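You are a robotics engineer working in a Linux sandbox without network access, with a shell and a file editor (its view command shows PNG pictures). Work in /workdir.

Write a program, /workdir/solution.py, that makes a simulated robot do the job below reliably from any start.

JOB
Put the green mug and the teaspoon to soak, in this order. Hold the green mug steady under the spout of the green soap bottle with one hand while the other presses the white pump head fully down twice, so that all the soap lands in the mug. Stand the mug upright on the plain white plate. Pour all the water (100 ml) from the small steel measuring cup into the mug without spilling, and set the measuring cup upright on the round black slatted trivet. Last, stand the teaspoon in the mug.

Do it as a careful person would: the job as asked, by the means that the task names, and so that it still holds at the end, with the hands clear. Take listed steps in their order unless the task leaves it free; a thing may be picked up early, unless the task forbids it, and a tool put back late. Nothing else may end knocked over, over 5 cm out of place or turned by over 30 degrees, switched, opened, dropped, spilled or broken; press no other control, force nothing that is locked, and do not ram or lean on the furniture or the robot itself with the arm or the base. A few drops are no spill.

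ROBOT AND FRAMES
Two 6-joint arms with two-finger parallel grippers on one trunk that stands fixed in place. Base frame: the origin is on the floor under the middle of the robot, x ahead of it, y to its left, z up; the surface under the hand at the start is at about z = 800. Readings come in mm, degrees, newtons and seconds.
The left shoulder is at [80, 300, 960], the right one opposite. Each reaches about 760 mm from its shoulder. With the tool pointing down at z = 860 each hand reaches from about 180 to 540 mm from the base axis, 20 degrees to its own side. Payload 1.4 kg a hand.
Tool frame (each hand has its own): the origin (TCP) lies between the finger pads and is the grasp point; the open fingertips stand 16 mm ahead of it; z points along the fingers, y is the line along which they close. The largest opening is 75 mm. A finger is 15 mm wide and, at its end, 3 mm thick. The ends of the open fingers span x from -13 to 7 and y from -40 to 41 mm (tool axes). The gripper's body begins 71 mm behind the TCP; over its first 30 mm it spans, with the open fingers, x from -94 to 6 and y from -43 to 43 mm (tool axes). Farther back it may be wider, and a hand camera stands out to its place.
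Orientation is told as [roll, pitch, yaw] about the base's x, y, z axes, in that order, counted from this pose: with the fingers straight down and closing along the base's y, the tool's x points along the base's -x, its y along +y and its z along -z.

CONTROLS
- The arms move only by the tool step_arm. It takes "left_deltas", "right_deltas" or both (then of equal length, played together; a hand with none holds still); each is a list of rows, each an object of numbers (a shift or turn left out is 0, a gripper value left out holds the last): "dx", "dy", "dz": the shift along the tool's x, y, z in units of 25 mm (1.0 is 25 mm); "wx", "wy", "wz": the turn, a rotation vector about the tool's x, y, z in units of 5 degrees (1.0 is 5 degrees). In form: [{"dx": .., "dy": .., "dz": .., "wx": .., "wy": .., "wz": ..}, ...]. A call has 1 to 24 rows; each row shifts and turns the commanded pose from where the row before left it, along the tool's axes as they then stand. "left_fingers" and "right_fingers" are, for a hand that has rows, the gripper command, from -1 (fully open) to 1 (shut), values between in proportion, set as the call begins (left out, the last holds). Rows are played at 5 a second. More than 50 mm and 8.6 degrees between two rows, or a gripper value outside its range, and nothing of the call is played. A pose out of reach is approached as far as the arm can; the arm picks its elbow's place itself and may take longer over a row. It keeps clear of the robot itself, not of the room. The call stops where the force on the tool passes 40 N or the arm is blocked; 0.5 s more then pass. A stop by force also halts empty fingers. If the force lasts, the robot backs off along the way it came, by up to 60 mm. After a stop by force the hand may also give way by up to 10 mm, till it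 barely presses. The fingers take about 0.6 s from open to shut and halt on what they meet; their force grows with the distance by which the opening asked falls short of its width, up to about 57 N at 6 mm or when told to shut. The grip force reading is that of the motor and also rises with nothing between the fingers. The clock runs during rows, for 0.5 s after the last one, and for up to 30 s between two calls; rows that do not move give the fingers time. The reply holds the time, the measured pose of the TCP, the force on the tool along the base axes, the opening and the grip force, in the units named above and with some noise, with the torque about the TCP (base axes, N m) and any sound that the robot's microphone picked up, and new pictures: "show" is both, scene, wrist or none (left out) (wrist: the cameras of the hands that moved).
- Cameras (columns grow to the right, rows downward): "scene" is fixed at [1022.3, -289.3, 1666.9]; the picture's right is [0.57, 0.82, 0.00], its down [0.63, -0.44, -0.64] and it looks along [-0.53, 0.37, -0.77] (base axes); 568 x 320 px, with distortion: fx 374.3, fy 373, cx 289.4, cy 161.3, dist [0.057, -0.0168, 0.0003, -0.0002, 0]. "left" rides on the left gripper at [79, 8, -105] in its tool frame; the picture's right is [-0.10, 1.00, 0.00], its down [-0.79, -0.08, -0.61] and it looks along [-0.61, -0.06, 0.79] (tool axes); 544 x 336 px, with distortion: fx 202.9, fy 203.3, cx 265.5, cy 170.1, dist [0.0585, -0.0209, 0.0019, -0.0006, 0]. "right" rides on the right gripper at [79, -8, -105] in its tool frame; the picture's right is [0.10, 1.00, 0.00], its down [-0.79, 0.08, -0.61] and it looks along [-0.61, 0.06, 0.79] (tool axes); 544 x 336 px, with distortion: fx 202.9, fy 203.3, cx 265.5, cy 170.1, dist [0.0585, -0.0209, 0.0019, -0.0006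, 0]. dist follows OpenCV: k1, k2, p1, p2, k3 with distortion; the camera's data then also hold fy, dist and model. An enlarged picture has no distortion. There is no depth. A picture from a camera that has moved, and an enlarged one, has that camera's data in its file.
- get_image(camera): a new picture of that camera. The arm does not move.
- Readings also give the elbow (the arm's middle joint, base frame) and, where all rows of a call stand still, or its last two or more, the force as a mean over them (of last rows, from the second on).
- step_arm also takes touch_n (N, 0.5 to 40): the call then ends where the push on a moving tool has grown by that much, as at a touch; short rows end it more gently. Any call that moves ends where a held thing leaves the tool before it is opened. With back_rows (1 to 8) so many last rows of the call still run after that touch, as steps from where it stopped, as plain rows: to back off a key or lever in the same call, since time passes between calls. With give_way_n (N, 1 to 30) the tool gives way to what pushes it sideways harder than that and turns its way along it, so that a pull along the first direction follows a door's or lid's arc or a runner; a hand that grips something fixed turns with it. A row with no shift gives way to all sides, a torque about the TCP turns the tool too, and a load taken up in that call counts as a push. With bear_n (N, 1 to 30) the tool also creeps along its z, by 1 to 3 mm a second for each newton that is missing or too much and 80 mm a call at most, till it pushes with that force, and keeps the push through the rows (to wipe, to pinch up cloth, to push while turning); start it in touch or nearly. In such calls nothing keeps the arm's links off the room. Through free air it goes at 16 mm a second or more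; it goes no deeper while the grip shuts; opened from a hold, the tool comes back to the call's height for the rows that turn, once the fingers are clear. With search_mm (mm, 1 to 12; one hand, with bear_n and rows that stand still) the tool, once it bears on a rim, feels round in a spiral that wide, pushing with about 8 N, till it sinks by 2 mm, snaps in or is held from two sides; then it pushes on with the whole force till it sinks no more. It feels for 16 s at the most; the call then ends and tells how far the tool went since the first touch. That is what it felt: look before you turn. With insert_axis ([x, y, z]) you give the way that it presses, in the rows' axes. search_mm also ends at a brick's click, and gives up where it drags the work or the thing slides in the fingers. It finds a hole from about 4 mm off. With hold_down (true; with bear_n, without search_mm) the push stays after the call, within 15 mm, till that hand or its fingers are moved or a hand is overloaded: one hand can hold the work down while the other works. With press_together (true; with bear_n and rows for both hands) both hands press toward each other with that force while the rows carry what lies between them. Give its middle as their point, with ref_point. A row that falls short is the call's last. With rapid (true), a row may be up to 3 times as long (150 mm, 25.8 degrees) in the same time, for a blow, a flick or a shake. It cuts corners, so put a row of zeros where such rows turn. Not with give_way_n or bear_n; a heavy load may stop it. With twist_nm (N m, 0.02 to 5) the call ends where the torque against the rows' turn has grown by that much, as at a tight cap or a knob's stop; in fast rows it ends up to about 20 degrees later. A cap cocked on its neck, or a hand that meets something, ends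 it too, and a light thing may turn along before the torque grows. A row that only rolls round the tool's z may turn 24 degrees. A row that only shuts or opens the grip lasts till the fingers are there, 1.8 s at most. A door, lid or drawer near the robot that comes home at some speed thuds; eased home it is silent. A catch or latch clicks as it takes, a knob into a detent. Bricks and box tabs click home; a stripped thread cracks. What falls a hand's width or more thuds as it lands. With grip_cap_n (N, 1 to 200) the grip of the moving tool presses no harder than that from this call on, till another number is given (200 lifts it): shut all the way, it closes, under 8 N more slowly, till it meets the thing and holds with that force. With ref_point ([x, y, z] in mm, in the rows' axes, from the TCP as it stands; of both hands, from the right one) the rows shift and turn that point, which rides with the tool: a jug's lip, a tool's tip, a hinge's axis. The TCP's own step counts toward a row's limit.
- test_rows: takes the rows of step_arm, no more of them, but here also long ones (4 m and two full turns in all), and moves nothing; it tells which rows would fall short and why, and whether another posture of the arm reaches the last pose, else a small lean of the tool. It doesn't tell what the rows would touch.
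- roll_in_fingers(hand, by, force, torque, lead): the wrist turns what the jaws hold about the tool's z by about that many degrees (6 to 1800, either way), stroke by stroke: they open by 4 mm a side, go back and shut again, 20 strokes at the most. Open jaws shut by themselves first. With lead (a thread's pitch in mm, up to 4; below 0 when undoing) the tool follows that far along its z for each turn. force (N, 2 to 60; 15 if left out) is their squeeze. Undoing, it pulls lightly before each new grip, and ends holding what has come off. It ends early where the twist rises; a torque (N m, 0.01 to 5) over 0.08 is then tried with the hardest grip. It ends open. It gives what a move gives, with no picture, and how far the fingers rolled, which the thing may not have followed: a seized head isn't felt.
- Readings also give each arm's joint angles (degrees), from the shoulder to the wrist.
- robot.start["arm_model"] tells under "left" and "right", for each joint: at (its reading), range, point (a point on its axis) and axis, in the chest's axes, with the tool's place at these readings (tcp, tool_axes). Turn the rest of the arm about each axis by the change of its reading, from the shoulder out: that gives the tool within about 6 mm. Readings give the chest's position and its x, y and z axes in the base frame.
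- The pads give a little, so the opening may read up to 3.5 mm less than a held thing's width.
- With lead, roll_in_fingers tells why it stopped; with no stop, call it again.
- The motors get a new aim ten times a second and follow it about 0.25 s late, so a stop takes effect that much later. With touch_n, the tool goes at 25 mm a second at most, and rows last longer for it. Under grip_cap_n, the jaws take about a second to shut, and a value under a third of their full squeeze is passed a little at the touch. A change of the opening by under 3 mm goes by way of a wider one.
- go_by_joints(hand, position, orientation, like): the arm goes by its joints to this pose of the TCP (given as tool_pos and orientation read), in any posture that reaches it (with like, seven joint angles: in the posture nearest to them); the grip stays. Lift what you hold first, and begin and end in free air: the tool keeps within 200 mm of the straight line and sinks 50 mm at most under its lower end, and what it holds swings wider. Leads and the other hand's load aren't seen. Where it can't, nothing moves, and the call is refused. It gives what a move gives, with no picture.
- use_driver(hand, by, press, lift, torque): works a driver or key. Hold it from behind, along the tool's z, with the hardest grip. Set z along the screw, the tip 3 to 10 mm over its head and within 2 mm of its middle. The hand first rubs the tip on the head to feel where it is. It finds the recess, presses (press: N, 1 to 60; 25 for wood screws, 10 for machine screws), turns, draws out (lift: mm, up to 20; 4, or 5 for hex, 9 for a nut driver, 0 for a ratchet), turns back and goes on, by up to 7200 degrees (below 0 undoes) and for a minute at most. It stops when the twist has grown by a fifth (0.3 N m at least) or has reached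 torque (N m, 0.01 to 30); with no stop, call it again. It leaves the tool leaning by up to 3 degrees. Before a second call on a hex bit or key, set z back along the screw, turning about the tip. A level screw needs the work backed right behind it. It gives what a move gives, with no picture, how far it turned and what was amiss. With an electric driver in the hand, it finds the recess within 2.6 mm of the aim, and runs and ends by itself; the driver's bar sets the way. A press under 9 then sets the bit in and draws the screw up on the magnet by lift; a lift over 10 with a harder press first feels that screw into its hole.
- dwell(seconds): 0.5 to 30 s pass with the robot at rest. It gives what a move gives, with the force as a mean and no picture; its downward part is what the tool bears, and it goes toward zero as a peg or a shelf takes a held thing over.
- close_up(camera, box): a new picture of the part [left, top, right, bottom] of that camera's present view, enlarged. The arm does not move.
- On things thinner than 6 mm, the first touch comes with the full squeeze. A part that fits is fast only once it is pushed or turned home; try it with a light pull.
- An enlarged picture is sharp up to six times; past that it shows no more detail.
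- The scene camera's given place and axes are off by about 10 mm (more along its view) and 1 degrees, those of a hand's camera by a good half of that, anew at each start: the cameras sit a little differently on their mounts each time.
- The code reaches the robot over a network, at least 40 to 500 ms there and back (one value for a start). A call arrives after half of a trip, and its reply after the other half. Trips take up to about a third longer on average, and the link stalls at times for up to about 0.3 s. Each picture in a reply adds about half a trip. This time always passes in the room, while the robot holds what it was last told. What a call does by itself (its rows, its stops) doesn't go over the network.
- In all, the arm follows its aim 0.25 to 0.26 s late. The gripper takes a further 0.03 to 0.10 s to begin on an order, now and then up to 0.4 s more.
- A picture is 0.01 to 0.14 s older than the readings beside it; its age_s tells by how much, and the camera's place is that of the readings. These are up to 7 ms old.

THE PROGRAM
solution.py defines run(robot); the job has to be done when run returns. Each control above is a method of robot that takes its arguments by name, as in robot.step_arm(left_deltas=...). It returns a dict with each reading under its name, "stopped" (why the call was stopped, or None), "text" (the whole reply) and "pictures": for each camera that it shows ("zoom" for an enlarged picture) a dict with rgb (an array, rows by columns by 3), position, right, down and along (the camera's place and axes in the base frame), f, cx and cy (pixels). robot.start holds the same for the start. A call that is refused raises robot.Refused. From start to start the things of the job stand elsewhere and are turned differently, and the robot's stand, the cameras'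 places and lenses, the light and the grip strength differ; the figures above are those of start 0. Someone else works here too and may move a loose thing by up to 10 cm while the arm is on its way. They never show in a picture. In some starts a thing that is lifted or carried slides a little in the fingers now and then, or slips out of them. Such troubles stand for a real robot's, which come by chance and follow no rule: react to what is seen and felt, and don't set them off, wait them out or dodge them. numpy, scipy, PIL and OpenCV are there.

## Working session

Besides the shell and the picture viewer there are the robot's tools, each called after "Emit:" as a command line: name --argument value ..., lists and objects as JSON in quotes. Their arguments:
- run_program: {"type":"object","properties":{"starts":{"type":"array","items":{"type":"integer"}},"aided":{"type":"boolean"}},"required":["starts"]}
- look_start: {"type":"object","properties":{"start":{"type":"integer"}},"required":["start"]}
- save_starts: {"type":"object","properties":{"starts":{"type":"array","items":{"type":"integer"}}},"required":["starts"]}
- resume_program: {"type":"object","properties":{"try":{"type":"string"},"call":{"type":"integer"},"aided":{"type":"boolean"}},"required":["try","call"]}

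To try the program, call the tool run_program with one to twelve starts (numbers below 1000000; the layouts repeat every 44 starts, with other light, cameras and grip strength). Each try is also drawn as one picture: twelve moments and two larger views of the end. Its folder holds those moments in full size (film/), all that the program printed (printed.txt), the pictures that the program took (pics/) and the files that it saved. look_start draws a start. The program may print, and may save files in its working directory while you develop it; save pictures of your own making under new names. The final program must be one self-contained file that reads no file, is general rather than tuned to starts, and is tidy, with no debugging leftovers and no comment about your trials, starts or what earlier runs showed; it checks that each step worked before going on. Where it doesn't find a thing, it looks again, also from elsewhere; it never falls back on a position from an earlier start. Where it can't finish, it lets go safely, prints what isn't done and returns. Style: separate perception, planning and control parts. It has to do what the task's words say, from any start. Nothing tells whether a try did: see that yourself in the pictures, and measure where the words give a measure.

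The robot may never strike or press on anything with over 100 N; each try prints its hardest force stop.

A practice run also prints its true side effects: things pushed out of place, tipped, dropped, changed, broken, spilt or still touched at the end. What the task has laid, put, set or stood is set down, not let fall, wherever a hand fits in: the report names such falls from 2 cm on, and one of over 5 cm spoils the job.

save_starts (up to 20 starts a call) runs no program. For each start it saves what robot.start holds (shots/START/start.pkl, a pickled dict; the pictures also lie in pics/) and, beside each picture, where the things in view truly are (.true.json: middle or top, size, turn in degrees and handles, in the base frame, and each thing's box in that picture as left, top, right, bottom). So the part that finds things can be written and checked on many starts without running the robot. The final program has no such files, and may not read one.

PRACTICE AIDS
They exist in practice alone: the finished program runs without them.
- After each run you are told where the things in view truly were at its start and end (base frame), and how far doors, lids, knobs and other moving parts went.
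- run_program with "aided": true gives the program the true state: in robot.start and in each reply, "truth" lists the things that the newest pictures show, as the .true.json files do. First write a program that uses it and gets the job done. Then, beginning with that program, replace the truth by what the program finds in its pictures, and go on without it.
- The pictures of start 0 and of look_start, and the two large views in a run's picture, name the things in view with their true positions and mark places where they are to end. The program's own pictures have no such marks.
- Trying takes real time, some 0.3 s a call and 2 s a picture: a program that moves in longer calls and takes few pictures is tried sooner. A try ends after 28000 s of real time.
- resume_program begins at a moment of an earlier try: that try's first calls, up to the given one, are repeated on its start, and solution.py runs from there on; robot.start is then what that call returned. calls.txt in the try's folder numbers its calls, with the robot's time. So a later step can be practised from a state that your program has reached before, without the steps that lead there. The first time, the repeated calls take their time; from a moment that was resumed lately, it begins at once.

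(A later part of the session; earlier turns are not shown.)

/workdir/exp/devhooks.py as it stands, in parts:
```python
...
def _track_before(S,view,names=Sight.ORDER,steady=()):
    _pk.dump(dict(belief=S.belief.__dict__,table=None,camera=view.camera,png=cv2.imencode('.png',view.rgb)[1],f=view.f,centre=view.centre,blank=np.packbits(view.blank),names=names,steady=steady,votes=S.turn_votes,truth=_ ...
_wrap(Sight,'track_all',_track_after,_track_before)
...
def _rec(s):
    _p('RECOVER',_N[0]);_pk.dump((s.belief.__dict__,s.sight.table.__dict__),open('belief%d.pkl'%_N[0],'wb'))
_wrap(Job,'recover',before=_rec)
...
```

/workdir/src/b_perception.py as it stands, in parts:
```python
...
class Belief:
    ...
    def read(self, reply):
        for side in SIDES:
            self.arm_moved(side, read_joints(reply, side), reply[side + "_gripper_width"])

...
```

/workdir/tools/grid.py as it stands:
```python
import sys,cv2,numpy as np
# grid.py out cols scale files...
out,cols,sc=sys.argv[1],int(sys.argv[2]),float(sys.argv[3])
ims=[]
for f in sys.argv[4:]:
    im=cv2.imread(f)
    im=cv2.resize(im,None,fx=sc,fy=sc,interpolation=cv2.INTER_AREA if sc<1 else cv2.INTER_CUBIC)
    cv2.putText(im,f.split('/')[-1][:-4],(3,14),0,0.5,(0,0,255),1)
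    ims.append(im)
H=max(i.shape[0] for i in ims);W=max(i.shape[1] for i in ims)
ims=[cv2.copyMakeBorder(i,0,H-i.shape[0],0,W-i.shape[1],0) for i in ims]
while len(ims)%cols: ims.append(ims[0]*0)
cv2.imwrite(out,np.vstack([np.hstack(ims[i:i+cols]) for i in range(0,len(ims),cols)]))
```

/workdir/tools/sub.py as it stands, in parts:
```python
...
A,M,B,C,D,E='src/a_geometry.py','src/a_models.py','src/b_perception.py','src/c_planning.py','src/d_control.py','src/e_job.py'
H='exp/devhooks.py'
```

Emit:
run_program --starts '[310,312,313,335,336,343,350,317,314,318,347,324]' --aided true

```text
start 310: the program ran to its end; ended at 253 s after 205 calls; force stops 0; side effects: none; picture: runs/054_start310/film.png
truly, at the start (base frame, mm): mug middle [635.0, -73.0, 847.0], turned -35.0 degrees; soap pump middle [756.0, 49.0, 965.0], slid to -0.0 (shut 0.0, open 13.0); side plate middle [767.0, -198.0, 810.0], turned 135.0 degrees; measuring cup middle [500.0, 139.0, 826.0], turned 144.0 degrees; trivet middle [771.0, 247.0, 809.0], turned 135.0 degrees; teaspoon middle [535.0, 295.0, 807.0], turned 141.0 degrees; measuring jug middle [658.0, 445.0, 872.0], turned 95.0 degrees; soap bottle middle [764.0, 57.0, 866.0], turned 45.0 degrees
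truly, at the end (base frame, mm): mug middle [724.0, -32.0, 847.0], turned -29.0 degrees; soap pump middle [756.0, 49.0, 965.0], slid to -0.0 (shut 0.0, open 13.0); side plate middle [767.0, -198.0, 810.0], turned 135.0 degrees; measuring cup middle [500.0, 139.0, 826.0], turned 144.0 degrees; trivet middle [771.0, 247.0, 809.0], turned 135.0 degrees; teaspoon middle [535.0, 295.0, 807.0], turned 141.0 degrees
truly, parts that move: soap pump slides from 0 (shut) to 13 (open) mm: -0 at the start, -0 to -0 on the way, -0 at the end
soap in the mug: the mug has been moved
soap in the mug: no hand gets at the mug
soap in the mug: no hand gets at the mug
soap in the mug: no hand gets at the mug
soap in the mug: no hand gets at the mug
soap in the mug: no hand gets at the mug
soap in the mug: no hand gets at the mug
soap in the mug: no hand gets at the mug
soap in the mug: no hand gets at the mug
Giving up: no hand gets at the mug
Not done: soap in the mug, mug on the plate, water in the mug, measuring cup on the trivet, teaspoon in the mug

start 312: the program ran to its end; ended at 681 s after 678 calls; force stops 0; side effects: none; picture: runs/054_start312/film.png
truly, at the start (base frame, mm): mug middle [561.0, -152.0, 847.0], turned -130.0 degrees; soap pump middle [756.0, -22.0, 965.0], slid to -0.0 (shut 0.0, open 13.0); side plate middle [768.0, -304.0, 810.0], turned -48.0 degrees; measuring cup middle [477.0, 1.0, 826.0], turned 152.0 degrees; trivet middle [771.0, 177.0, 809.0], turned 135.0 degrees; teaspoon middle [557.0, 140.0, 807.0], turned 11.0 degrees; measuring jug middle [658.0, 375.0, 872.0], turned 95.0 degrees
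truly, at the end (base frame, mm): mug middle [752.0, -305.0, 854.0], turned 180.0 degrees; soap pump middle [756.0, -22.0, 965.0], slid to -0.0 (shut 0.0, open 13.0); side plate middle [768.0, -304.0, 810.0], turned -48.0 degrees; measuring cup middle [731.0, 186.0, 844.0], turned 166.0 degrees; trivet middle [771.0, 177.0, 809.0], turned 135.0 degrees; teaspoon middle [785.0, -290.0, 878.0], turned -118.0 degrees
truly, parts that move: soap pump slides from 0 (shut) to 13 (open) mm: -0 at the start, -0 to 3.3 on the way, -0 at the end; thermometer button slides from 0 (shut) to 2 (open) mm: -0 at the start, -0 to -0 on the way, -0 at the end
teaspoon in the mug: the spoon has been moved
teaspoon in the mug: the fingers missed the spoon
CRASH (_N[0]+1),'wb'))
    ~~~~~~~~^^^^^^^^^^^^^^^^^^^^^^^^^^^^^^^^^^^^^^^^^^^^^^^^^^^^^^^^^^^^^^^^^^^^^^^^^^^^^^^^^^^^^^^^^^^^^^^^^^^^^^^^^^^^^^^^^^^^^^^^^^^^^^^^^^^^^^^^^^^^^^^^^^^^^^^^^^^^^^^^^^^^^^^^^^^^^^^^^^^^^^^^^^^^^^^^^^^^^^^^^^^^^^^^^^^^^^^^^^^^^^^^^^^^^^^^^^^^^^^^^^^^^^^^^^^^^^^^^^^^^^^^^^^^^
_pickle.PicklingError: Can't pickle <class '<run_path>.Solid'>: import of module '<run_path>' failed

start 313: the program ran to its end; ended at 739 s after 687 calls; force stops 0; side effects: none; picture: runs/054_start313/film.png
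truly, at the start (base frame, mm): mug middle [468.0, -238.0, 847.0], turned -114.0 degrees; soap pump middle [569.0, -300.0, 965.0], slid to -0.0 (shut 0.0, open 13.0); side plate middle [383.0, -484.0, 810.0], turned -137.0 degrees; measuring cup middle [386.0, -48.0, 826.0], turned -103.0 degrees; trivet middle [775.0, -182.0, 809.0], turned 176.0 degrees; teaspoon middle [583.0, -67.0, 807.0], turned -81.0 degrees; soap bottle middle [580.0, -300.0, 866.0], turned 0.0 degrees; small tray middle [767.0, -474.0, 810.0], turned 90.0 degrees; plastic cup middle [773.0, -524.0, 841.0], turned 65.0 degrees
truly, at the end (base frame, mm): mug middle [388.0, -500.0, 854.0], turned -75.0 degrees; soap pump middle [569.0, -300.0, 965.0], slid to -0.0 (shut 0.0, open 13.0); side plate middle [383.0, -484.0, 810.0], turned -137.0 degrees; measuring cup middle [717.0, -188.0, 844.0], turned -180.0 degrees; trivet middle [775.0, -182.0, 809.0], turned 176.0 degrees; teaspoon middle [404.0, -484.0, 877.0], turned 176.0 degrees; kitchen roll middle [370.0, -750.0, 915.0], turned 90.0 degrees
truly, parts that move: soap pump slides from 0 (shut) to 13 (open) mm: -0 at the start, -0 to 2.7 on the way, -0 at the end; thermometer button slides from 0 (shut) to 2 (open) mm: -0 at the start, -0 to -0 on the way, -0 at the end
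soap in the mug: the right arm was stopped: stopped in row 8 (right hand): the held thing left the tool; the commanded pose is now the measured one
CRASH (_N[0]+1),'wb'))
    ~~~~~~~~^^^^^^^^^^^^^^^^^^^^^^^^^^^^^^^^^^^^^^^^^^^^^^^^^^^^^^^^^^^^^^^^^^^^^^^^^^^^^^^^^^^^^^^^^^^^^^^^^^^^^^^^^^^^^^^^^^^^^^^^^^^^^^^^^^^^^^^^^^^^^^^^^^^^^^^^^^^^^^^^^^^^^^^^^^^^^^^^^^^^^^^^^^^^^^^^^^^^^^^^^^^^^^^^^^^^^^^^^^^^^^^^^^^^^^^^^^^^^^^^^^^^^^^^^^^^^^^^^^^^^^^^^^^^^
_pickle.PicklingError: Can't pickle <class '<run_path>.Solid'>: import of module '<run_path>' failed

start 335: the program ran to its end; ended at 433 s after 346 calls; force stops 0; side effects: none; picture: runs/054_start335/film.png
truly, at the start (base frame, mm): mug middle [591.0, -179.0, 847.0], turned -147.0 degrees; soap pump middle [756.0, -22.0, 965.0], slid to -0.0 (shut 0.0, open 13.0); side plate middle [779.0, -288.0, 810.0], turned -72.0 degrees; measuring cup middle [446.0, 45.0, 826.0], turned -148.0 degrees; trivet middle [771.0, 177.0, 809.0], turned 135.0 degrees; teaspoon middle [566.0, 192.0, 807.0], turned -157.0 degrees; measuring jug middle [658.0, 375.0, 872.0], turned 95.0 degrees
truly, at the end (base frame, mm): mug middle [741.0, -290.0, 854.0], turned -180.0 degrees; soap pump middle [756.0, -22.0, 965.0], slid to -0.0 (shut 0.0, open 13.0); side plate middle [779.0, -288.0, 810.0], turned -72.0 degrees; measuring cup middle [446.0, 45.0, 826.0], turned -148.0 degrees; trivet middle [771.0, 177.0, 809.0], turned 135.0 degrees; teaspoon middle [566.0, 192.0, 807.0], turned -157.0 degrees; soap bottle middle [764.0, -14.0, 866.0], turned 45.0 degrees; small tray middle [1019.0, -5.0, 810.0], turned 135.0 degrees; plastic cup middle [1058.0, -36.0, 841.0], turned 110.0 degrees; kitchen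 roll middle [933.0, -481.0, 915.0], turned 135.0 degrees
truly, parts that move: soap pump slides from 0 (shut) to 13 (open) mm: -0 at the start, -0 to 2 on the way, -0 at the end
mug on the plate: the mug cannot be brought to its place
CRASH (_N[0]+1),'wb'))
    ~~~~~~~~^^^^^^^^^^^^^^^^^^^^^^^^^^^^^^^^^^^^^^^^^^^^^^^^^^^^^^^^^^^^^^^^^^^^^^^^^^^^^^^^^^^^^^^^^^^^^^^^^^^^^^^^^^^^^^^^^^^^^^^^^^^^^^^^^^^^^^^^^^^^^^^^^^^^^^^^^^^^^^^^^^^^^^^^^^^^^^^^^^^^^^^^^^^^^^^^^^^^^^^^^^^^^^^^^^^^^^^^^^^^^^^^^^^^^^^^^^^^^^^^^^^^^^^^^^^^^^^^^^^^^^^^^^^^^
_pickle.PicklingError: Can't pickle <class '<run_path>.Solid'>: import of module '<run_path>' failed

start 336: the program ran to its end; ended at 677 s after 682 calls; force stops 0; side effects: none; picture: runs/054_start336/film.png
truly, at the start (base frame, mm): mug middle [572.0, -85.0, 847.0], turned -107.0 degrees; soap pump middle [756.0, 49.0, 965.0], slid to -0.0 (shut 0.0, open 13.0); side plate middle [761.0, -218.0, 810.0], turned 28.0 degrees; measuring cup middle [450.0, 130.0, 826.0], turned 38.0 degrees; trivet middle [776.0, 262.0, 809.0], turned -42.0 degrees; teaspoon middle [624.0, 187.0, 807.0], turned -53.0 degrees; measuring jug middle [658.0, 445.0, 872.0], turned 95.0 degrees; soap bottle middle [764.0, 57.0, 866.0], turned 45.0 degrees
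truly, at the end (base frame, mm): mug middle [747.0, -219.0, 854.0], turned 179.0 degrees; soap pump middle [756.0, 49.0, 965.0], slid to -0.0 (shut 0.0, open 13.0); side plate middle [761.0, -218.0, 810.0], turned 28.0 degrees; measuring cup middle [738.0, 271.0, 844.0], turned 166.0 degrees; trivet middle [776.0, 262.0, 809.0], turned -42.0 degrees; teaspoon middle [786.0, -230.0, 878.0], turned 132.0 degrees
truly, parts that move: soap pump slides from 0 (shut) to 13 (open) mm: -0 at the start, -0 to 3.2 on the way, -0 at the end
measuring cup on the trivet: the cup slid in the fingers
CRASH (_N[0]+1),'wb'))
    ~~~~~~~~^^^^^^^^^^^^^^^^^^^^^^^^^^^^^^^^^^^^^^^^^^^^^^^^^^^^^^^^^^^^^^^^^^^^^^^^^^^^^^^^^^^^^^^^^^^^^^^^^^^^^^^^^^^^^^^^^^^^^^^^^^^^^^^^^^^^^^^^^^^^^^^^^^^^^^^^^^^^^^^^^^^^^^^^^^^^^^^^^^^^^^^^^^^^^^^^^^^^^^^^^^^^^^^^^^^^^^^^^^^^^^^^^^^^^^^^^^^^^^^^^^^^^^^^^^^^^^^^^^^^^^^^^^^^^
_pickle.PicklingError: Can't pickle <class '<run_path>.Solid'>: import of module '<run_path>' failed

start 343: the program ran to its end; ended at 943 s after 744 calls; force stops 0; side effects: none; picture: runs/054_start343/film.png
truly, at the start (base frame, mm): mug middle [580.0, -216.0, 847.0], turned -132.0 degrees; soap pump middle [756.0, -93.0, 965.0], slid to -0.0 (shut 0.0, open 13.0); side plate middle [785.0, -382.0, 810.0], turned -23.0 degrees; measuring cup middle [403.0, -39.0, 826.0], turned 176.0 degrees; trivet middle [815.0, 138.0, 809.0], turned 59.0 degrees; teaspoon middle [531.0, 77.0, 807.0], turned 39.0 degrees; measuring jug middle [658.0, 304.0, 872.0], turned 95.0 degrees; soap bottle middle [764.0, -85.0, 866.0], turned 45.0 degrees
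truly, at the end (base frame, mm): mug middle [771.0, -379.0, 854.0], turned 164.0 degrees; soap pump middle [756.0, -93.0, 965.0], slid to -0.0 (shut 0.0, open 13.0); side plate middle [785.0, -382.0, 810.0], turned -23.0 degrees; measuring cup middle [735.0, 149.0, 844.0], turned -180.0 degrees; trivet middle [815.0, 138.0, 809.0], turned 59.0 degrees; teaspoon middle [799.0, -403.0, 877.0], turned 124.0 degrees
truly, parts that move: soap pump slides from 0 (shut) to 13 (open) mm: -0 at the start, -0 to 3 on the way, -0 at the end
water in the mug: the right arm was stopped: stopped in row 13 (right hand): the arm was blocked; the commanded pose is now the measured one
CRASH (_N[0]+1),'wb'))
    ~~~~~~~~^^^^^^^^^^^^^^^^^^^^^^^^^^^^^^^^^^^^^^^^^^^^^^^^^^^^^^^^^^^^^^^^^^^^^^^^^^^^^^^^^^^^^^^^^^^^^^^^^^^^^^^^^^^^^^^^^^^^^^^^^^^^^^^^^^^^^^^^^^^^^^^^^^^^^^^^^^^^^^^^^^^^^^^^^^^^^^^^^^^^^^^^^^^^^^^^^^^^^^^^^^^^^^^^^^^^^^^^^^^^^^^^^^^^^^^^^^^^^^^^^^^^^^^^^^^^^^^^^^^^^^^^^^^^^
_pickle.PicklingError: Can't pickle <class '<run_path>.Solid'>: import of module '<run_path>' failed

start 350: the program ran to its end; ended at 877 s after 905 calls; force stops 0; side effects: none; picture: runs/054_start350/film.png
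truly, at the start (base frame, mm): mug middle [634.0, -109.0, 847.0], turned 50.0 degrees; soap pump middle [756.0, -22.0, 965.0], slid to -0.0 (shut 0.0, open 13.0); side plate middle [783.0, -306.0, 810.0], turned -39.0 degrees; measuring cup middle [599.0, 17.0, 826.0], turned -139.0 degrees; trivet middle [771.0, 177.0, 809.0], turned 135.0 degrees; teaspoon middle [472.0, 223.0, 807.0], turned 128.0 degrees; measuring jug middle [658.0, 375.0, 872.0], turned 95.0 degrees
truly, at the end (base frame, mm): mug middle [767.0, -307.0, 854.0], turned -180.0 degrees; soap pump middle [757.0, -23.0, 965.0], slid to -0.0 (shut 0.0, open 13.0); side plate middle [783.0, -306.0, 810.0], turned -39.0 degrees; measuring cup middle [714.0, 190.0, 844.0], turned 167.0 degrees; trivet middle [771.0, 177.0, 809.0], turned 135.0 degrees; teaspoon middle [797.0, -325.0, 878.0], turned 120.0 degrees
truly, parts that move: soap pump slides from 0 (shut) to 13 (open) mm: -0 at the start, -0 to 3.8 on the way, -0 at the end
soap in the mug: the right arm does not reach
water in the mug: the right arm does not reach
water in the mug: the cup needs another way
CRASH (_N[0]+1),'wb'))
    ~~~~~~~~^^^^^^^^^^^^^^^^^^^^^^^^^^^^^^^^^^^^^^^^^^^^^^^^^^^^^^^^^^^^^^^^^^^^^^^^^^^^^^^^^^^^^^^^^^^^^^^^^^^^^^^^^^^^^^^^^^^^^^^^^^^^^^^^^^^^^^^^^^^^^^^^^^^^^^^^^^^^^^^^^^^^^^^^^^^^^^^^^^^^^^^^^^^^^^^^^^^^^^^^^^^^^^^^^^^^^^^^^^^^^^^^^^^^^^^^^^^^^^^^^^^^^^^^^^^^^^^^^^^^^^^^^^^^^
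_pickle.PicklingError: Can't pickle <class '<run_path>.Solid'>: import of module '<run_path>' failed

start 317: the program ran to its end; ended at 457 s after 419 calls; force stops 0; side effects: none; picture: runs/054_start317/film.png
truly, at the start (base frame, mm): mug middle [363.0, -196.0, 847.0], turned 164.0 degrees; soap pump middle [569.0, -200.0, 965.0], slid to -0.0 (shut 0.0, open 13.0); side plate middle [403.0, -412.0, 810.0], turned -33.0 degrees; measuring cup middle [527.0, -40.0, 826.0], turned 155.0 degrees; trivet middle [764.0, -104.0, 809.0], turned 73.0 degrees; teaspoon middle [565.0, 114.0, 807.0], turned 38.0 degrees; soap bottle middle [580.0, -200.0, 866.0], turned 0.0 degrees; kitchen roll middle [370.0, -650.0, 915.0], turned 90.0 degrees; small tray middle [767.0, -374.0, 810.0], turned 90.0 degrees; plastic cup middle [773.0, -424.0, 841.0], turned 65.0 degrees; measuring jug middle [780.0, 150.0, 872.0], turned 50.0 degrees
truly, at the end (base frame, mm): mug middle [399.0, -416.0, 854.0], turned 133.0 degrees; soap pump middle [569.0, -200.0, 965.0], slid to -0.0 (shut 0.0, open 13.0); side plate middle [403.0, -412.0, 810.0], turned -33.0 degrees; measuring cup middle [708.0, -91.0, 844.0], turned -179.0 degrees; trivet middle [764.0, -104.0, 809.0], turned 73.0 degrees; teaspoon middle [409.0, -453.0, 878.0], turned 72.0 degrees; kitchen roll middle [370.0, -650.0, 915.0], turned 90.0 degrees
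truly, parts that move: soap pump slides from 0 (shut) to 13 (open) mm: -0 at the start, -0 to 2.2 on the way, -0 at the end; thermometer button slides from 0 (shut) to 2 (open) mm: -0 at the start, -0 to -0 on the way, -0 at the end
CRASH (_N[0]+1),'wb'))
    ~~~~~~~~^^^^^^^^^^^^^^^^^^^^^^^^^^^^^^^^^^^^^^^^^^^^^^^^^^^^^^^^^^^^^^^^^^^^^^^^^^^^^^^^^^^^^^^^^^^^^^^^^^^^^^^^^^^^^^^^^^^^^^^^^^^^^^^^^^^^^^^^^^^^^^^^^^^^^^^^^^^^^^^^^^^^^^^^^^^^^^^^^^^^^^^^^^^^^^^^^^^^^^^^^^^^^^^^^^^^^^^^^^^^^^^^^^^^^^^^^^^^^^^^^^^^^^^^^^^^^^^^^^^^^^^^^^^^^
_pickle.PicklingError: Can't pickle <class '<run_path>.Solid'>: import of module '<run_path>' failed

start 314: the program ran to its end; ended at 552 s after 472 calls; force stops 0; side effects: none; picture: runs/054_start314/film.png
truly, at the start (base frame, mm): mug middle [406.0, 105.0, 847.0], turned 135.0 degrees; soap pump middle [569.0, 100.0, 965.0], slid to -0.0 (shut 0.0, open 13.0); side plate middle [438.0, -86.0, 810.0], turned -90.0 degrees; measuring cup middle [422.0, 374.0, 826.0], turned -36.0 degrees; trivet middle [777.0, 222.0, 809.0], turned -86.0 degrees; teaspoon middle [621.0, 301.0, 807.0], turned 86.0 degrees; kitchen roll middle [370.0, -350.0, 915.0], turned 90.0 degrees; soap bottle middle [580.0, 100.0, 866.0], turned 0.0 degrees; plastic cup middle [773.0, -124.0, 841.0], turned 65.0 degrees; measuring jug middle [780.0, 450.0, 872.0], turned 50.0 degrees; frying pan middle [736.0, -316.0, 840.0], turned 109.0 degrees; small tray middle [767.0, -74.0, 810.0], turned 90.0 degrees; skimmer middle [400.0, -650.0, 809.0], turned 90.0 degrees
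truly, at the end (base frame, mm): mug middle [429.0, -71.0, 854.0], turned 120.0 degrees; soap pump middle [569.0, 100.0, 965.0], slid to -0.0 (shut 0.0, open 13.0); side plate middle [438.0, -86.0, 810.0], turned -90.0 degrees; measuring cup middle [717.0, 211.0, 844.0], turned -166.0 degrees; trivet middle [777.0, 222.0, 809.0], turned -86.0 degrees; teaspoon middle [439.0, -108.0, 878.0], turned 102.0 degrees; kitchen roll middle [370.0, -350.0, 915.0], turned 90.0 degrees; skimmer middle [400.0, -650.0, 809.0], turned 90.0 degrees
truly, parts that move: soap pump slides from 0 (shut) to 13 (open) mm: -0 at the start, -0 to 1.6 on the way, -0 at the end; thermometer button slides from 0 (shut) to 2 (open) mm: -0 at the start, -0 to -0 on the way, -0 at the end
CRASH (_N[0]+1),'wb'))
    ~~~~~~~~^^^^^^^^^^^^^^^^^^^^^^^^^^^^^^^^^^^^^^^^^^^^^^^^^^^^^^^^^^^^^^^^^^^^^^^^^^^^^^^^^^^^^^^^^^^^^^^^^^^^^^^^^^^^^^^^^^^^^^^^^^^^^^^^^^^^^^^^^^^^^^^^^^^^^^^^^^^^^^^^^^^^^^^^^^^^^^^^^^^^^^^^^^^^^^^^^^^^^^^^^^^^^^^^^^^^^^^^^^^^^^^^^^^^^^^^^^^^^^^^^^^^^^^^^^^^^^^^^^^^^^^^^^^^^
_pickle.PicklingError: Can't pickle <class '<run_path>.Solid'>: import of module '<run_path>' failed

start 318: the program ran to its end; ended at 617 s after 511 calls; force stops 0; side effects: none; picture: runs/054_start318/film.png
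truly, at the start (base frame, mm): mug middle [433.0, -21.0, 847.0], turned 18.0 degrees; soap pump middle [569.0, 0.0, 965.0], slid to -0.0 (shut 0.0, open 13.0); side plate middle [417.0, -253.0, 810.0], turned -100.0 degrees; measuring cup middle [454.0, 211.0, 826.0], turned -21.0 degrees; trivet middle [763.0, 102.0, 809.0], turned 174.0 degrees; teaspoon middle [591.0, 394.0, 807.0], turned 104.0 degrees; kitchen roll middle [370.0, -450.0, 915.0], turned 90.0 degrees; soap bottle middle [580.0, 0.0, 866.0], turned 0.0 degrees; plastic cup middle [773.0, -224.0, 841.0], turned 65.0 degrees; measuring jug middle [780.0, 350.0, 872.0], turned 50.0 degrees; small tray middle [767.0, -174.0, 810.0], turned 90.0 degrees; frying pan middle [736.0, -416.0, 840.0], turned 109.0 degrees
truly, at the end (base frame, mm): mug middle [433.0, -267.0, 854.0], turned -42.0 degrees; soap pump middle [569.0, 0.0, 965.0], slid to -0.0 (shut 0.0, open 13.0); side plate middle [417.0, -253.0, 810.0], turned -100.0 degrees; measuring cup middle [706.0, 118.0, 844.0], turned 165.0 degrees; trivet middle [763.0, 102.0, 809.0], turned 174.0 degrees; teaspoon middle [416.0, -271.0, 876.0], turned 93.0 degrees; kitchen roll middle [370.0, -450.0, 915.0], turned 90.0 degrees
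truly, parts that move: soap pump slides from 0 (shut) to 13 (open) mm: -0 at the start, -0 to 3.6 on the way, -0 at the end; thermometer button slides from 0 (shut) to 2 (open) mm: -0 at the start, -0 to -0 on the way, -0 at the end
CRASH (_N[0]+1),'wb'))
    ~~~~~~~~^^^^^^^^^^^^^^^^^^^^^^^^^^^^^^^^^^^^^^^^^^^^^^^^^^^^^^^^^^^^^^^^^^^^^^^^^^^^^^^^^^^^^^^^^^^^^^^^^^^^^^^^^^^^^^^^^^^^^^^^^^^^^^^^^^^^^^^^^^^^^^^^^^^^^^^^^^^^^^^^^^^^^^^^^^^^^^^^^^^^^^^^^^^^^^^^^^^^^^^^^^^^^^^^^^^^^^^^^^^^^^^^^^^^^^^^^^^^^^^^^^^^^^^^^^^^^^^^^^^^^^^^^^^^^
_pickle.PicklingError: Can't pickle <class '<run_path>.Solid'>: import of module '<run_path>' failed

start 347: the program ran to its end; ended at 619 s after 582 calls; force stops 0; side effects: none; picture: runs/054_start347/film.png
truly, at the start (base frame, mm): mug middle [285.0, -175.0, 847.0], turned 141.0 degrees; soap pump middle [469.0, -200.0, 965.0], slid to -0.0 (shut 0.0, open 13.0); side plate middle [329.0, -464.0, 810.0], turned -96.0 degrees; measuring cup middle [403.0, -10.0, 826.0], turned -2.0 degrees; trivet middle [671.0, -125.0, 809.0], turned 1.0 degrees; teaspoon middle [480.0, 180.0, 807.0], turned 89.0 degrees; soap bottle middle [480.0, -200.0, 866.0], turned 0.0 degrees; small tray middle [667.0, -374.0, 810.0], turned 90.0 degrees; plastic cup middle [673.0, -424.0, 841.0], turned 65.0 degrees; measuring jug middle [680.0, 150.0, 872.0], turned 50.0 degrees; kitchen roll middle [270.0, -650.0, 915.0], turned 90.0 degrees; probe thermometer middle [830.0, -390.0, 813.0], turned 86.0 degrees
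truly, at the end (base frame, mm): mug middle [325.0, -459.0, 854.0], turned 127.0 degrees; soap pump middle [469.0, -200.0, 965.0], slid to -0.0 (shut 0.0, open 13.0); side plate middle [329.0, -464.0, 810.0], turned -96.0 degrees; measuring cup middle [632.0, -114.0, 844.0], turned 164.0 degrees; trivet middle [671.0, -125.0, 809.0], turned 1.0 degrees; teaspoon middle [333.0, -493.0, 876.0], turned 83.0 degrees; kitchen roll middle [270.0, -650.0, 915.0], turned 90.0 degrees; soap bottle middle [480.0, -200.0, 866.0], turned 0.0 degrees
truly, parts that move: soap pump slides from 0 (shut) to 13 (open) mm: -0 at the start, -0 to 3 on the way, -0 at the end; thermometer button slides from 0 (shut) to 2 (open) mm: -0 at the start, -0 to -0 on the way, -0 at the end
water in the mug: the right arm was stopped: stopped in row 7 (right hand): the held thing left the tool; the commanded pose is now the measured one
teaspoon in the mug: the spoon has been moved
CRASH (_N[0]+1),'wb'))
    ~~~~~~~~^^^^^^^^^^^^^^^^^^^^^^^^^^^^^^^^^^^^^^^^^^^^^^^^^^^^^^^^^^^^^^^^^^^^^^^^^^^^^^^^^^^^^^^^^^^^^^^^^^^^^^^^^^^^^^^^^^^^^^^^^^^^^^^^^^^^^^^^^^^^^^^^^^^^^^^^^^^^^^^^^^^^^^^^^^^^^^^^^^^^^^^^^^^^^^^^^^^^^^^^^^^^^^^^^^^^^^^^^^^^^^^^^^^^^^^^^^^^^^^^^^^^^^^^^^^^^^^^^^^^^^^^^^^^^
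_pickle.PicklingError: Can't pickle <class '<run_path>.Solid'>: import of module '<run_path>' failed

start 324: the program ran to its end; ended at 653 s after 565 calls; force stops 0; side effects: none; picture: runs/054_start324/film.png
truly, at the start (base frame, mm): mug middle [376.0, -184.0, 847.0], turned 5.0 degrees; soap pump middle [519.0, -250.0, 965.0], slid to -0.0 (shut 0.0, open 13.0); side plate middle [350.0, -442.0, 810.0], turned 30.0 degrees; measuring cup middle [429.0, 11.0, 826.0], turned -84.0 degrees; trivet middle [752.0, -148.0, 809.0], turned 5.0 degrees; teaspoon middle [604.0, -104.0, 807.0], turned 71.0 degrees; soap bottle middle [530.0, -250.0, 866.0], turned 0.0 degrees; small tray middle [717.0, -424.0, 810.0], turned 90.0 degrees; plastic cup middle [723.0, -474.0, 841.0], turned 65.0 degrees; measuring jug middle [730.0, 100.0, 872.0], turned 50.0 degrees; kitchen roll middle [320.0, -700.0, 915.0], turned 90.0 degrees
truly, at the end (base frame, mm): mug middle [404.0, -538.0, 854.0], turned -32.0 degrees; soap pump middle [519.0, -250.0, 965.0], slid to -0.0 (shut 0.0, open 13.0); side plate middle [378.0, -521.0, 810.0], turned 30.0 degrees; measuring cup middle [713.0, -150.0, 844.0], turned 179.0 degrees; trivet middle [752.0, -148.0, 809.0], turned 5.0 degrees; teaspoon middle [411.0, -528.0, 878.0], turned -179.0 degrees; kitchen roll middle [320.0, -700.0, 915.0], turned 90.0 degrees; soap bottle middle [530.0, -250.0, 866.0], turned 0.0 degrees
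truly, parts that move: soap pump slides from 0 (shut) to 13 (open) mm: -0 at the start, -0 to 3.1 on the way, -0 at the end; thermometer button slides from 0 (shut) to 2 (open) mm: -0 at the start, -0 to -0 on the way, -0 at the end
teaspoon in the mug: the spoon is no longer in the fingers
teaspoon in the mug: the left arm was stopped: stopped in row 1 (right hand): the held thing left the tool; the commanded pose is now the measured one
CRASH (_N[0]+1),'wb'))
    ~~~~~~~~^^^^^^^^^^^^^^^^^^^^^^^^^^^^^^^^^^^^^^^^^^^^^^^^^^^^^^^^^^^^^^^^^^^^^^^^^^^^^^^^^^^^^^^^^^^^^^^^^^^^^^^^^^^^^^^^^^^^^^^^^^^^^^^^^^^^^^^^^^^^^^^^^^^^^^^^^^^^^^^^^^^^^^^^^^^^^^^^^^^^^^^^^^^^^^^^^^^^^^^^^^^^^^^^^^^^^^^^^^^^^^^^^^^^^^^^^^^^^^^^^^^^^^^^^^^^^^^^^^^^^^^^^^^^^
_pickle.PicklingError: Can't pickle <class '<run_path>.Solid'>: import of module '<run_path>' failed
```

```bash
cd /workdir && python3 - <<'E'
p='exp/devhooks.py';s=open(p).read()
s=s.replace("dict(belief=S.belief.__dict__,","dict(belief=dict(S.belief.__dict__,last_stood={}),").replace("_pk.dump((s.belief.__dict__,","_pk.dump((dict(s.belief.__dict__,last_stood={}),")
open(p,'w').write(s)
E
cat tools/lg.sh; for r in 310 335 343 350 324 312; do echo == $r; grep -E "TROUBLE|PICK|BROUGHT|MOVED" runs/054_start$r/log.txt | cut -c1-150 | head -24; done
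```

```text
#!/bin/bash
# lg.sh rundir from to [s]   (s: with steps)
f=/workdir/runs/$1/log.txt
if [ -n "$4" ]; then cat $f; else grep -v "  step " $f; fi | awk -v a=$2 -v b=$3 '$1+0>=a && $1+0<=b' | sed -E 's/ +/ /g; s/(roll|jug|trivet):[^ ]* ?//g' | cut -c1-${W:-210}
== 310
 108.6 MOVED mug [89. 41.  0.] 6.0
 108.6 PICK mug right 44 [7.6 7.8 7.8] [0. 0. 0.]
 109.8 TROUBLE the mug has been moved
 130.9 TROUBLE no hand gets at the mug
 147.6 TROUBLE no hand gets at the mug
 164.5 TROUBLE no hand gets at the mug
 181.5 TROUBLE no hand gets at the mug
 198.2 TROUBLE no hand gets at the mug
 215.0 TROUBLE no hand gets at the mug
 232.8 TROUBLE no hand gets at the mug
 249.5 TROUBLE no hand gets at the mug
== 335
 124.9 PICK mug right 2 [4.6 5.8 6.9] [ 0.  0. -0.]
 157.5 BROUGHT mug SoapStation () 28 3.6
 268.9 BROUGHT mug Station ('plate',) None inf
 290.6 BROUGHT mug Station () 91 0.0
 312.9 MOVED mug [-3. -1. -5.] 0.0
 316.7 TROUBLE the mug cannot be brought to its place
 324.5 PICK mug right 1 [2.2 3.1 3.1] [-0.  0.  0.]
 361.3 BROUGHT mug Station ('plate',) 108 1.2
== 343
 114.9 PICK mug right 16 [24. 24. 24.] [ 0.  0. -0.]
 154.7 BROUGHT mug Station () 102 24.4
 211.7 PICK mug left 3 [20.2 22.  23.8] [-0.  0.  0.]
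 256.2 BROUGHT mug SoapStation () 22 10.6
 378.1 BROUGHT mug Station () 31 5.6
 432.2 PICK mug right 2 [1.  2.2 3. ] [-0. -0.  0.]
 476.8 BROUGHT mug Station ('plate',) 11 0.0
 521.3 PICK cup right 5 [5.5 5.5 7.3] [ 0. -0.  0.]
 565.2 TROUBLE the right arm was stopped: stopped in row 13 (right hand): the arm was blocked; the commanded pose is now the measured one
 570.8 BROUGHT cup PourStation ('mug',) 564 1.1
 628.6 BROUGHT cup Station () 298 4.3
 672.5 PICK cup left 5 [1.2 1.7 2.2] [-0.  0.  0.]
 706.8 BROUGHT cup Station ('trivet',) 60 0.9
 747.9 PICK spoon left 6 [4.8 4.8 5.1] [ 0. -0. -0.]
 773.2 MOVED teaspoon [-2.  3.  0.] 0.0
 793.1 BROUGHT spoon Station () 180 4.8
 834.0 PICK spoon right 8 [1.8 2.6 4. ] [0. 0. 0.]
 894.5 BROUGHT spoon SpoonStation ('mug', 'plate') 259 1.4
== 350
  91.5 PICK mug right 48 [12.3 12.4 12.5] [-0. -0.  0.]
 121.5 BROUGHT mug Station () 29 11.7
 135.6 MOVED mug [-1.  4. -6.] -1.0
 155.6 PICK mug right 2 [ 9.5 12.2 12.2] [ 0. -0. -0.]
 185.5 MOVED mug [-1.  1. -4.] 0.0
 185.5 TROUBLE the right arm does not reach
 195.2 PICK mug right 2 [12.  12.8 12.8] [ 0.  0. -0.]
 237.9 BROUGHT mug SoapStation () 28 7.7
 362.8 BROUGHT mug Station () 104 4.6
 383.3 MOVED mug [-1. -3. -6.] 0.0
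 388.2 PICK mug right 2 [1.6 3.2 inf] [ 0.  0. -0.]
 427.1 BROUGHT mug Station ('plate',) 12 0.1
 463.4 PICK cup right 5 [5.9 6.7 7.7] [-0.  0. -0.]
 502.9 BROUGHT cup PourStation ('mug',) 193 2.3
 523.8 TROUBLE the right arm does not reach
 538.5 BROUGHT cup Station () 282 9.7
 562.1 PICK cup right 5 [6.6 6.6 7.6] [ 0.  0. -0.]
 596.6 BROUGHT cup PourStation ('mug',) 597 1.9
 597.6 TROUBLE the cup needs another way
 602.7 BROUGHT cup PourStation ('mug',) 193 2.4
 656.8 BROUGHT cup Station () 274 3.4
 692.6 PICK cup left 4 [0.3 0.4 1.6] [-0.  0.  0.]
 721.5 BROUGHT cup Station ('trivet',) 35 0.3
 736.3 MOVED measuring cup [3. 0. 0.] 0.0
== 324
 120.7 PICK mug right 57 [4. 4. 4.] [-0. -0. -0.]
 138.1 MOVED mug [-4.  1.  1.] 5.0
 156.2 BROUGHT mug SoapStation () 79 3.8
 263.3 BROUGHT mug Station ('plate',) 22 0.0
 281.0 MOVED mug [ 2. -4. -5.] -2.0
 302.9 PICK cup right 4 [4.  4.2 5.4] [ 0. -0. -0.]
 351.7 BROUGHT cup PourStation ('mug',) 504 0.0
 408.4 BROUGHT cup Station ('trivet',) 12 4.0
 444.5 PICK spoon right 21 [8.9 9.8 9.9] [23.9 -2.1 -9.9]
 471.1 MOVED teaspoon [-3.  1.  4.] 0.0
 475.8 TROUBLE the spoon is no longer in the fingers
 476.8 TROUBLE the left arm was stopped: stopped in row 1 (right hand): the held thing left the tool; the commanded pose is now the measured one
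 510.9 PICK spoon right 22 [8.9 8.9 inf] [ 23.8  -4.2 -19.7]
 534.3 MOVED teaspoon [-3.  3.  4.] -10.0
 549.5 BROUGHT spoon Station () 26 4.4
 561.2 MOVED teaspoon [-4. -3. -6.] 11.0
 574.2 PICK spoon right 8 [1.4 2.1 2.5] [0. 0. 0.]
 619.4 BROUGHT spoon SpoonStation ('mug', 'plate') 36 1.1
== 312
  97.8 PICK mug right 2 [4.7 5.9 6.8] [ 0. -0. -0.]
 127.1 BROUGHT mug SoapStation () 29 3.7
 225.7 BROUGHT mug Station ('plate',) 12 0.0
 258.9 PICK cup right 5 [4.1 4.4 6.1] [ 0. -0.  0.]
 294.6 BROUGHT cup PourStation ('mug',) 226 0.7
 338.0 BROUGHT cup Station () 323 3.2
 374.0 PICK cup left 4 [0.1 0.4 1.3] [-0. -0.  0.]
 400.9 BROUGHT cup Station ('trivet',) 11 0.1
 430.6 PICK spoon left 6 [5.4 5.4 5.7] [-0.  0.  0.]
 459.2 BROUGHT spoon Station () 2 5.4
 493.5 MOVED teaspoon [51. 10.  0.] -2.0
 493.5 PICK spoon right 8 [2.4 3.4 7.8] [0. 0. 0.]
 494.6 MOVED teaspoon [38.  6.  0.] 3.0
 494.6 TROUBLE the spoon has been moved
 509.1 PICK spoon right 8 [4.9 5.6 5.9] [-6.  0.  0.]
 528.4 MOVED teaspoon [21. 14.  0.] 158.0
 532.7 TROUBLE the fingers missed the spoon
 555.8 PICK spoon left 2 [6.4 6.7 6.7] [-0.  0.  0.]
 584.4 BROUGHT spoon Station () 3 6.4
 611.7 PICK spoon right 8 [3.4 3.4 7.5] [0. 0. 0.]
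 649.9 BROUGHT spoon SpoonStation ('mug', 'plate') 135 2.2
```

```bash
cd /workdir && W=170 tools/lg.sh 054_start343 548 571 s; echo; W=170 tools/lg.sh 054_start312 505 533 s; echo;  W=170 tools/lg.sh 054_start324 462 484 s
```

```text
 548.0 view 85 right plate:F-0.08/0.8/1 mug:0.71/1.0/1 cup:0.78/0.5/0 spoon:0.48/1.0/0 
 548.0 view 86 scene bottle:0.72/0.5/0 cup:0.79/0.8/0 spoon:0.88/0.5/0 
 548.0 check right {'cup': True} | cup err[ 1 -1 1] y0 tilt 1/0
 548.0 route right 3 m26 gaps [40.1 24. ] to [ 0.5 55.6 35.6 36.3 -12.4 -8. ]
 555.6 step r 20 [ 645.4 -213.6 963.4] w 17.5 F [-11.3 -1.9 -3.4] 
 558.3 step r 8 [ 678. -235.5 979.6] w 17.5 F [-12.6 -3.1 -5.8] 
 559.6 view 87 right bottle:0.55/0.9/1 plate:0.52/0.6/0 mug:0.80/1.0/1 cup:0.78/0.5/0 
 559.6 view 88 scene bottle:0.76/0.8/0 plate:0.77/0.5/0 mug:0.94/0.6/0 cup:0.75/0.8/3 
 559.6 check right {'mug': True} | mug err[ 0 -2 0] y0 tilt 0/0
 565.2 step r 13 [ 699.3 -279.8 966.7] w 17.5 F [-11.6 -0.4 -5.6] stopped in row 13 (right hand): the arm was blocked; the commanded pose is now the measured one
 565.2 TROUBLE the right arm was stopped: stopped in row 13 (right hand): the arm was blocked; the commanded pose is now the measured one
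 565.2 RECOVER 88
 565.2 route right 2 m26 gaps [ 0.9 24. ] to [ 0.1 54.5 38.2 33.9 -10.9 -7.6]
 568.7 step r 8 [ 712.3 -314.3 1028. ] w 17.5 F [7.1 0. 2.1] 
 570.8 step r 5 [ 715.2 -325.9 998. ] w 17.5 F [-1.8 -0.1 -3.6] 
 570.8 BROUGHT cup PourStation ('mug',) 564 1.1

 509.1 step r 16 [457.4 60.7 861.9] w 26.3 F [2.2 0.4 0.5] 
 509.1 PICK spoon right 8 [4.9 5.6 5.9] [-6. 0. 0.]
 510.2 view 110 right spoon:0.67/0.7/0 
 510.2 view 111 scene bottle:0.71/0.9/0 spoon:0.68/1.0/0 
 510.2 check right {'spoon': True} | spoon err[1 6 0] y2 tilt 0/13
 512.8 step r 5 [455.6 61. 852.2] w 26.3 F [1. 1.1 1. ] 
 513.9 step r 2 [453.8 58.1 849.7] w 26.3 F [3.7 3.7 1. ] 
 515.3 step r 4 [453.9 60.4 856.2] w 26.3 F [8.4 9.3 1.1] 
 516.4 step r 2 [454.4 59.8 858.5] w 26.3 F [-0.6 -1.4 -0.9] 
 516.4 settled right miss 0.3 W 0.9
 517.5 view 112 right spoon:0.72/0.7/0 
 517.5 view 113 scene bottle:0.71/0.9/0 spoon:0.76/1.0/0 
 517.5 check right {'spoon': True} | spoon err[1 6 0] y2 tilt 0/13
 520.2 step r 7 [455.6 61. 828.5] w 26.3 F [2.1 1.9 1. ] 
 521.4 step r 2 [454.1 59.7 825. ] w 26.3 F [-7.3 -6.5 0.4] 
 521.4 settled right miss 0.7 W 0.1
 522.5 view 114 right spoon:0.59/0.7/0 
 522.5 view 115 scene bottle:0.71/0.9/0 spoon:0.69/0.8/0 
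 522.5 check right {'spoon': True} | spoon err[1 6 0] y2 tilt 0/13
 524.3 step r 2 [454.1 59.8 824.9] w 26.3 F [-3.9 -4. 0.4] 
 524.3 settled right miss 0.5 W 0.1
 526.2 step r 6 [452.8 58.2 816.8] w 26.3 F [-5.6 -4.9 4.4] 
 528.4 MOVED teaspoon [21. 14. 0.] 158.0
 528.4 step r 6 [452.8 58.2 815.7] w 0.0 F [-3.2 -1.9 3.4] 
 530.4 step r 6 [457.6 65.3 817.5] w 25.9 F [-1.2 -0.6 3.5] 
 532.7 step r 8 [452.5 58.1 856.1] w 25.9 F [-1. -1.3 -2.4] 
 532.7 TROUBLE the fingers missed the spoon
 532.7 RECOVER 115

 463.8 step r 2 [596.9 -98.1 826.3] w 26.4 F [-2.8 -1.4 -0.4] 
 465.5 step r 4 [602.7 -99. 833.7] w 26.4 F [-2.6 -0.6 -1.3] 
 466.7 step r 2 [599.8 -98.7 828.9] w 26.4 F [2.3 0.8 0. ] 
 466.7 settled right miss 1.6 W -0.2
 469.0 step r 7 [596.3 -99.6 821.9] w 26.0 F [-1.8 -1.2 3.6] 
 471.1 MOVED teaspoon [-3. 1. 4.] 0.0
 471.1 step r 6 [600.3 -99.9 821.3] w 1.9 F [2.1 1.8 3.7] 
 473.3 step r 7 [ 598.5 -100.7 824. ] w 1.9 F [-6.3 -3.4 -0.9] 
 475.8 step r 8 [ 599.6 -100.6 870.6] w 0.0 F [-0.8 -0.2 -2.8] 
 475.8 TROUBLE the spoon is no longer in the fingers
 475.8 RECOVER 80
 476.8 step l 6 [ 227. 430. 1128.4] w 20.1 F [-0.3 1.1 0.6] stopped in row 1 (right hand): the held thing left the tool; the commanded pose is now the measured one
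 476.8 TROUBLE the left arm was stopped: stopped in row 1 (right hand): the held thing left the tool; the commanded pose is now the measured one
 476.8 RECOVER 80
 478.9 step r 6 [ 599.7 -100.8 870.2] w 20.1 F [-0.1 0.2 -0.2] 
 482.1 step r 11 [ 598.1 -101.3 910.9] w 20.1 F [-2.9 -1.6 -0.8] 
 482.1 route left 1 m26 gaps [60. 60.] to [ 39. -33.7 100.5 68.2 -2.9 -2.9]
 483.3 step l 2 [ 231.2 429.2 1130.4] w 20.1 F [-0.7 0.8 -0.6] 
 483.3 route right 1 m26 gaps [35.7 60. ] to [-39. -33.7 100.5 68.2 2.9 2.9]
```

```bash
cd /workdir && W=170 tools/lg.sh 054_start350 176 186 s; echo; W=170 tools/lg.sh 054_start350 502 524 s; echo;  W=170 tools/lg.sh 054_start335 258 270 s; cat exp/dbg2.py; ls runs/054_start310/belief*
```

```text
 176.8 view 34 right bottle:0.60/0.8/0 mug:0.74/0.8/11 cup:?0.42/0.9/0 
 176.8 view 35 scene bottle:0.62/0.5/0 mug:0.77/0.9/1 cup:0.83/0.9/0 spoon:0.60/1.0/0 
 176.8 check right {'mug': True} | mug err[-1 -4 1] y0 tilt 9/10
 182.4 step r 21 [377.9 30.8 891. ] w 13.9 F [-0.5 -5. 2.5] 
 183.5 step r 2 [378.8 31.4 890.9] w 13.9 F [1.1 8.1 4. ] 
 185.5 MOVED mug [-1. 1. -4.] 0.0
 185.5 step r 6 [374.9 32.6 884. ] w 43.9 F [-0.6 -0.9 0.8] 
 185.5 TROUBLE the right arm does not reach
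 185.5 RECOVER 35

 502.9 step r 15 [ 694.7 -318. 961.7] w 17.5 F [ 7.8 -0.2 0.7] 
 502.9 BROUGHT cup PourStation ('mug',) 193 2.3
 504.0 view 102 right plate:0.71/0.5/3 mug:0.82/1.0/0 cup:0.79/0.5/0 
 504.0 view 103 scene bottle:0.72/0.6/0 plate:0.63/0.7/0 mug:?0.75/0.3/0 cup:0.79/0.8/1 
 504.0 check right {'cup': True, 'mug': True} | cup err[ 1 -6 1] y0 tilt 1/1 | mug err[ 0 -7 0] y0 tilt 0/0
 506.1 step r 4 [ 698.1 -318.1 949.5] w 17.5 F [-16.6 -0.8 -5. ] 
 507.5 step r 4 [ 700.7 -316.6 957.9] w 17.5 F [ 4.4 -0.3 0. ] 
 509.2 step r 4 [ 698.4 -316. 953.2] w 17.5 F [-2.8 0.8 -2.2] 
 510.6 step r 4 [ 696.3 -315.9 950. ] w 17.5 F [-7.7 -0.4 -4.2] 
 512.0 step r 4 [ 700.7 -315.6 962.3] w 17.5 F [5.5 0.3 0.1] 
 513.5 step r 4 [ 696.6 -315.6 952.6] w 17.5 F [-9.9 -0.5 -5.9] 
 513.5 settled right miss 1.9 W 0.6
 514.5 view 104 right plate:0.69/0.5/0 mug:0.89/1.0/0 cup:0.74/0.5/0 
 514.5 view 105 scene bottle:0.73/0.6/0 plate:0.58/0.7/0 mug:?0.73/0.3/0 cup:0.85/0.8/0 
 514.5 check right {'cup': True, 'mug': True} | cup err[ 0 -5 0] y0 tilt 0/1 | mug err[ 1 -7 0] y0 tilt 0/0
 518.6 step r 14 [ 699.9 -330.4 961.3] w 17.5 F [-9.5 -1.9 -4.3] 
 520.3 step r 5 [ 700.4 -331.8 961.4] w 17.5 F [3.3 1.1 0.1] 
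 521.3 step r 2 [ 701.4 -329.2 962.8] w 17.5 F [ 4.3 0. -0.1] 
 522.7 step r 4 [ 705.1 -329.7 958.8] w 17.5 F [ 1.7 0.2 -1.6] 
 522.7 settled right miss 4.7 W -0.6
 523.8 view 106 right plate:0.65/0.6/3 mug:0.85/0.9/0 cup:0.79/0.5/1 
 523.8 view 107 scene bottle:0.74/0.6/0 plate:0.62/0.6/0 mug:?0.69/0.3/0 cup:0.82/0.8/1 
 523.8 check right {'cup': True, 'mug': True} | cup err[ 0 -6 0] y0 tilt 22/23 | mug err[ 1 -7 0] y0 tilt 0/0
 523.8 TROUBLE the right arm does not reach
 523.8 RECOVER 107

 259.2 route left 1 m26 gaps [24.1 60. ] to [ 39. -33.7 100.5 68.2 -2.9 -2.9]
 263.0 step l 14 [ 614.8 344.8 1145.5] w 0.0 F [5.6 0. 2.6] 
 266.8 step l 14 [ 231.7 427.6 1127.4] w 0.0 F [ 1.7 -0.1 2.9] 
 268.9 step r 6 [ 636.2 -106. 901.9] w 13.3 F [ 4.3 2.1 -5.2] 
 268.9 route right None m7 gaps [ 9.3 36.1] to [ 1.6 56.5 43.3 20.5 -2.1 1.5]
 268.9 route right None m7 gaps [ 9.3 36.1] to [-2.1 58.9 38.6 23.9 13.7 11.6]
 268.9 route right None m7 gaps [ 9.3 36.1] to [ 3. 59.2 38.1 23. -3.3 0.7]
 268.9 route right None m7 gaps [ 9.3 36.1] to [ 1.6 62.6 31.6 26.1 -2.1 1.5]
 268.9 route right None m7 gaps [ 9.3 36.1] to [-0.6 61.5 33.5 26.1 12.5 10.8]
 268.9 route right None m7 gaps [ 9.3 36.1] to [ 5.2 61.4 33.5 27.2 -17.8 -8.7]
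 268.9 BROUGHT mug Station ('plate',) None inf
 268.9 route right 2 m26 gaps [ 9.3 50. ] to [ 25.8 21.1 103.7 -4.5 2.8 4.6]
from plantest import *
n=0;B,tb,T=world(n);P=Planner(B,tb)
B.place('cup',T['trivet']@shift([0,0,18]),np.ones(6));B.place('mug',T['plate']@shift([0,0,6]),np.ones(6))
sp=P._spaces('spoon');st=spoon_station(B)
for s in SIDES: print(s,np.array([st.rate(sp[s],g).min() for g in GRASPS['spoon']]))
spare=spare_station(B,sp['left'],'spoon');print(len(spare.paths),np.unique(carry(spare.paths[:,1],[50,0,0]).round(),axis=0))
for s in SIDES: print(s,np.array([np.isfinite(spare.rate(sp[s],g)).sum() for g in GRASPS['spoon']]))
print(P.picks('spoon',[st])[:1],P.totals[:5])
runs/054_start310/belief14.pkl
runs/054_start310/belief17.pkl
runs/054_start310/belief19.pkl
runs/054_start310/belief21.pkl
runs/054_start310/belief23.pkl
runs/054_start310/belief25.pkl
runs/054_start310/belief27.pkl
runs/054_start310/belief29.pkl
```

```bash
cd /workdir && awk '$2+0>555 && $2+0<572' runs/054_start343/calls.txt | head -0; head -3 runs/054_start343/calls.txt | cut -c1-200; grep -n -E " (55[5-9]|56[0-9])\.[0-9]" runs/054_start343/calls.txt | cut -c1-260 | head -20; python3 tools/grid.py view/a.png 2 1 runs/054_start343/v087.jpg runs/054_start343/v088.jpg runs/054_start343/v089.jpg runs/054_start343/v090.jpg
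```

```text
1 0.3 s close_up
2 0.7 s close_up
3 1.2 s close_up
420:420 555.6 s step_arm
421:421 555.9 s test_rows
422:422 558.3 s step_arm
423:423 559.6 s dwell
424:424 559.9 s get_image
425:425 560.6 s close_up
426:426 561.3 s test_rows
427:427 565.2 s step_arm
428:428 566.3 s test_rows
429:429 568.7 s step_arm
430:430 569.0 s test_rows
```

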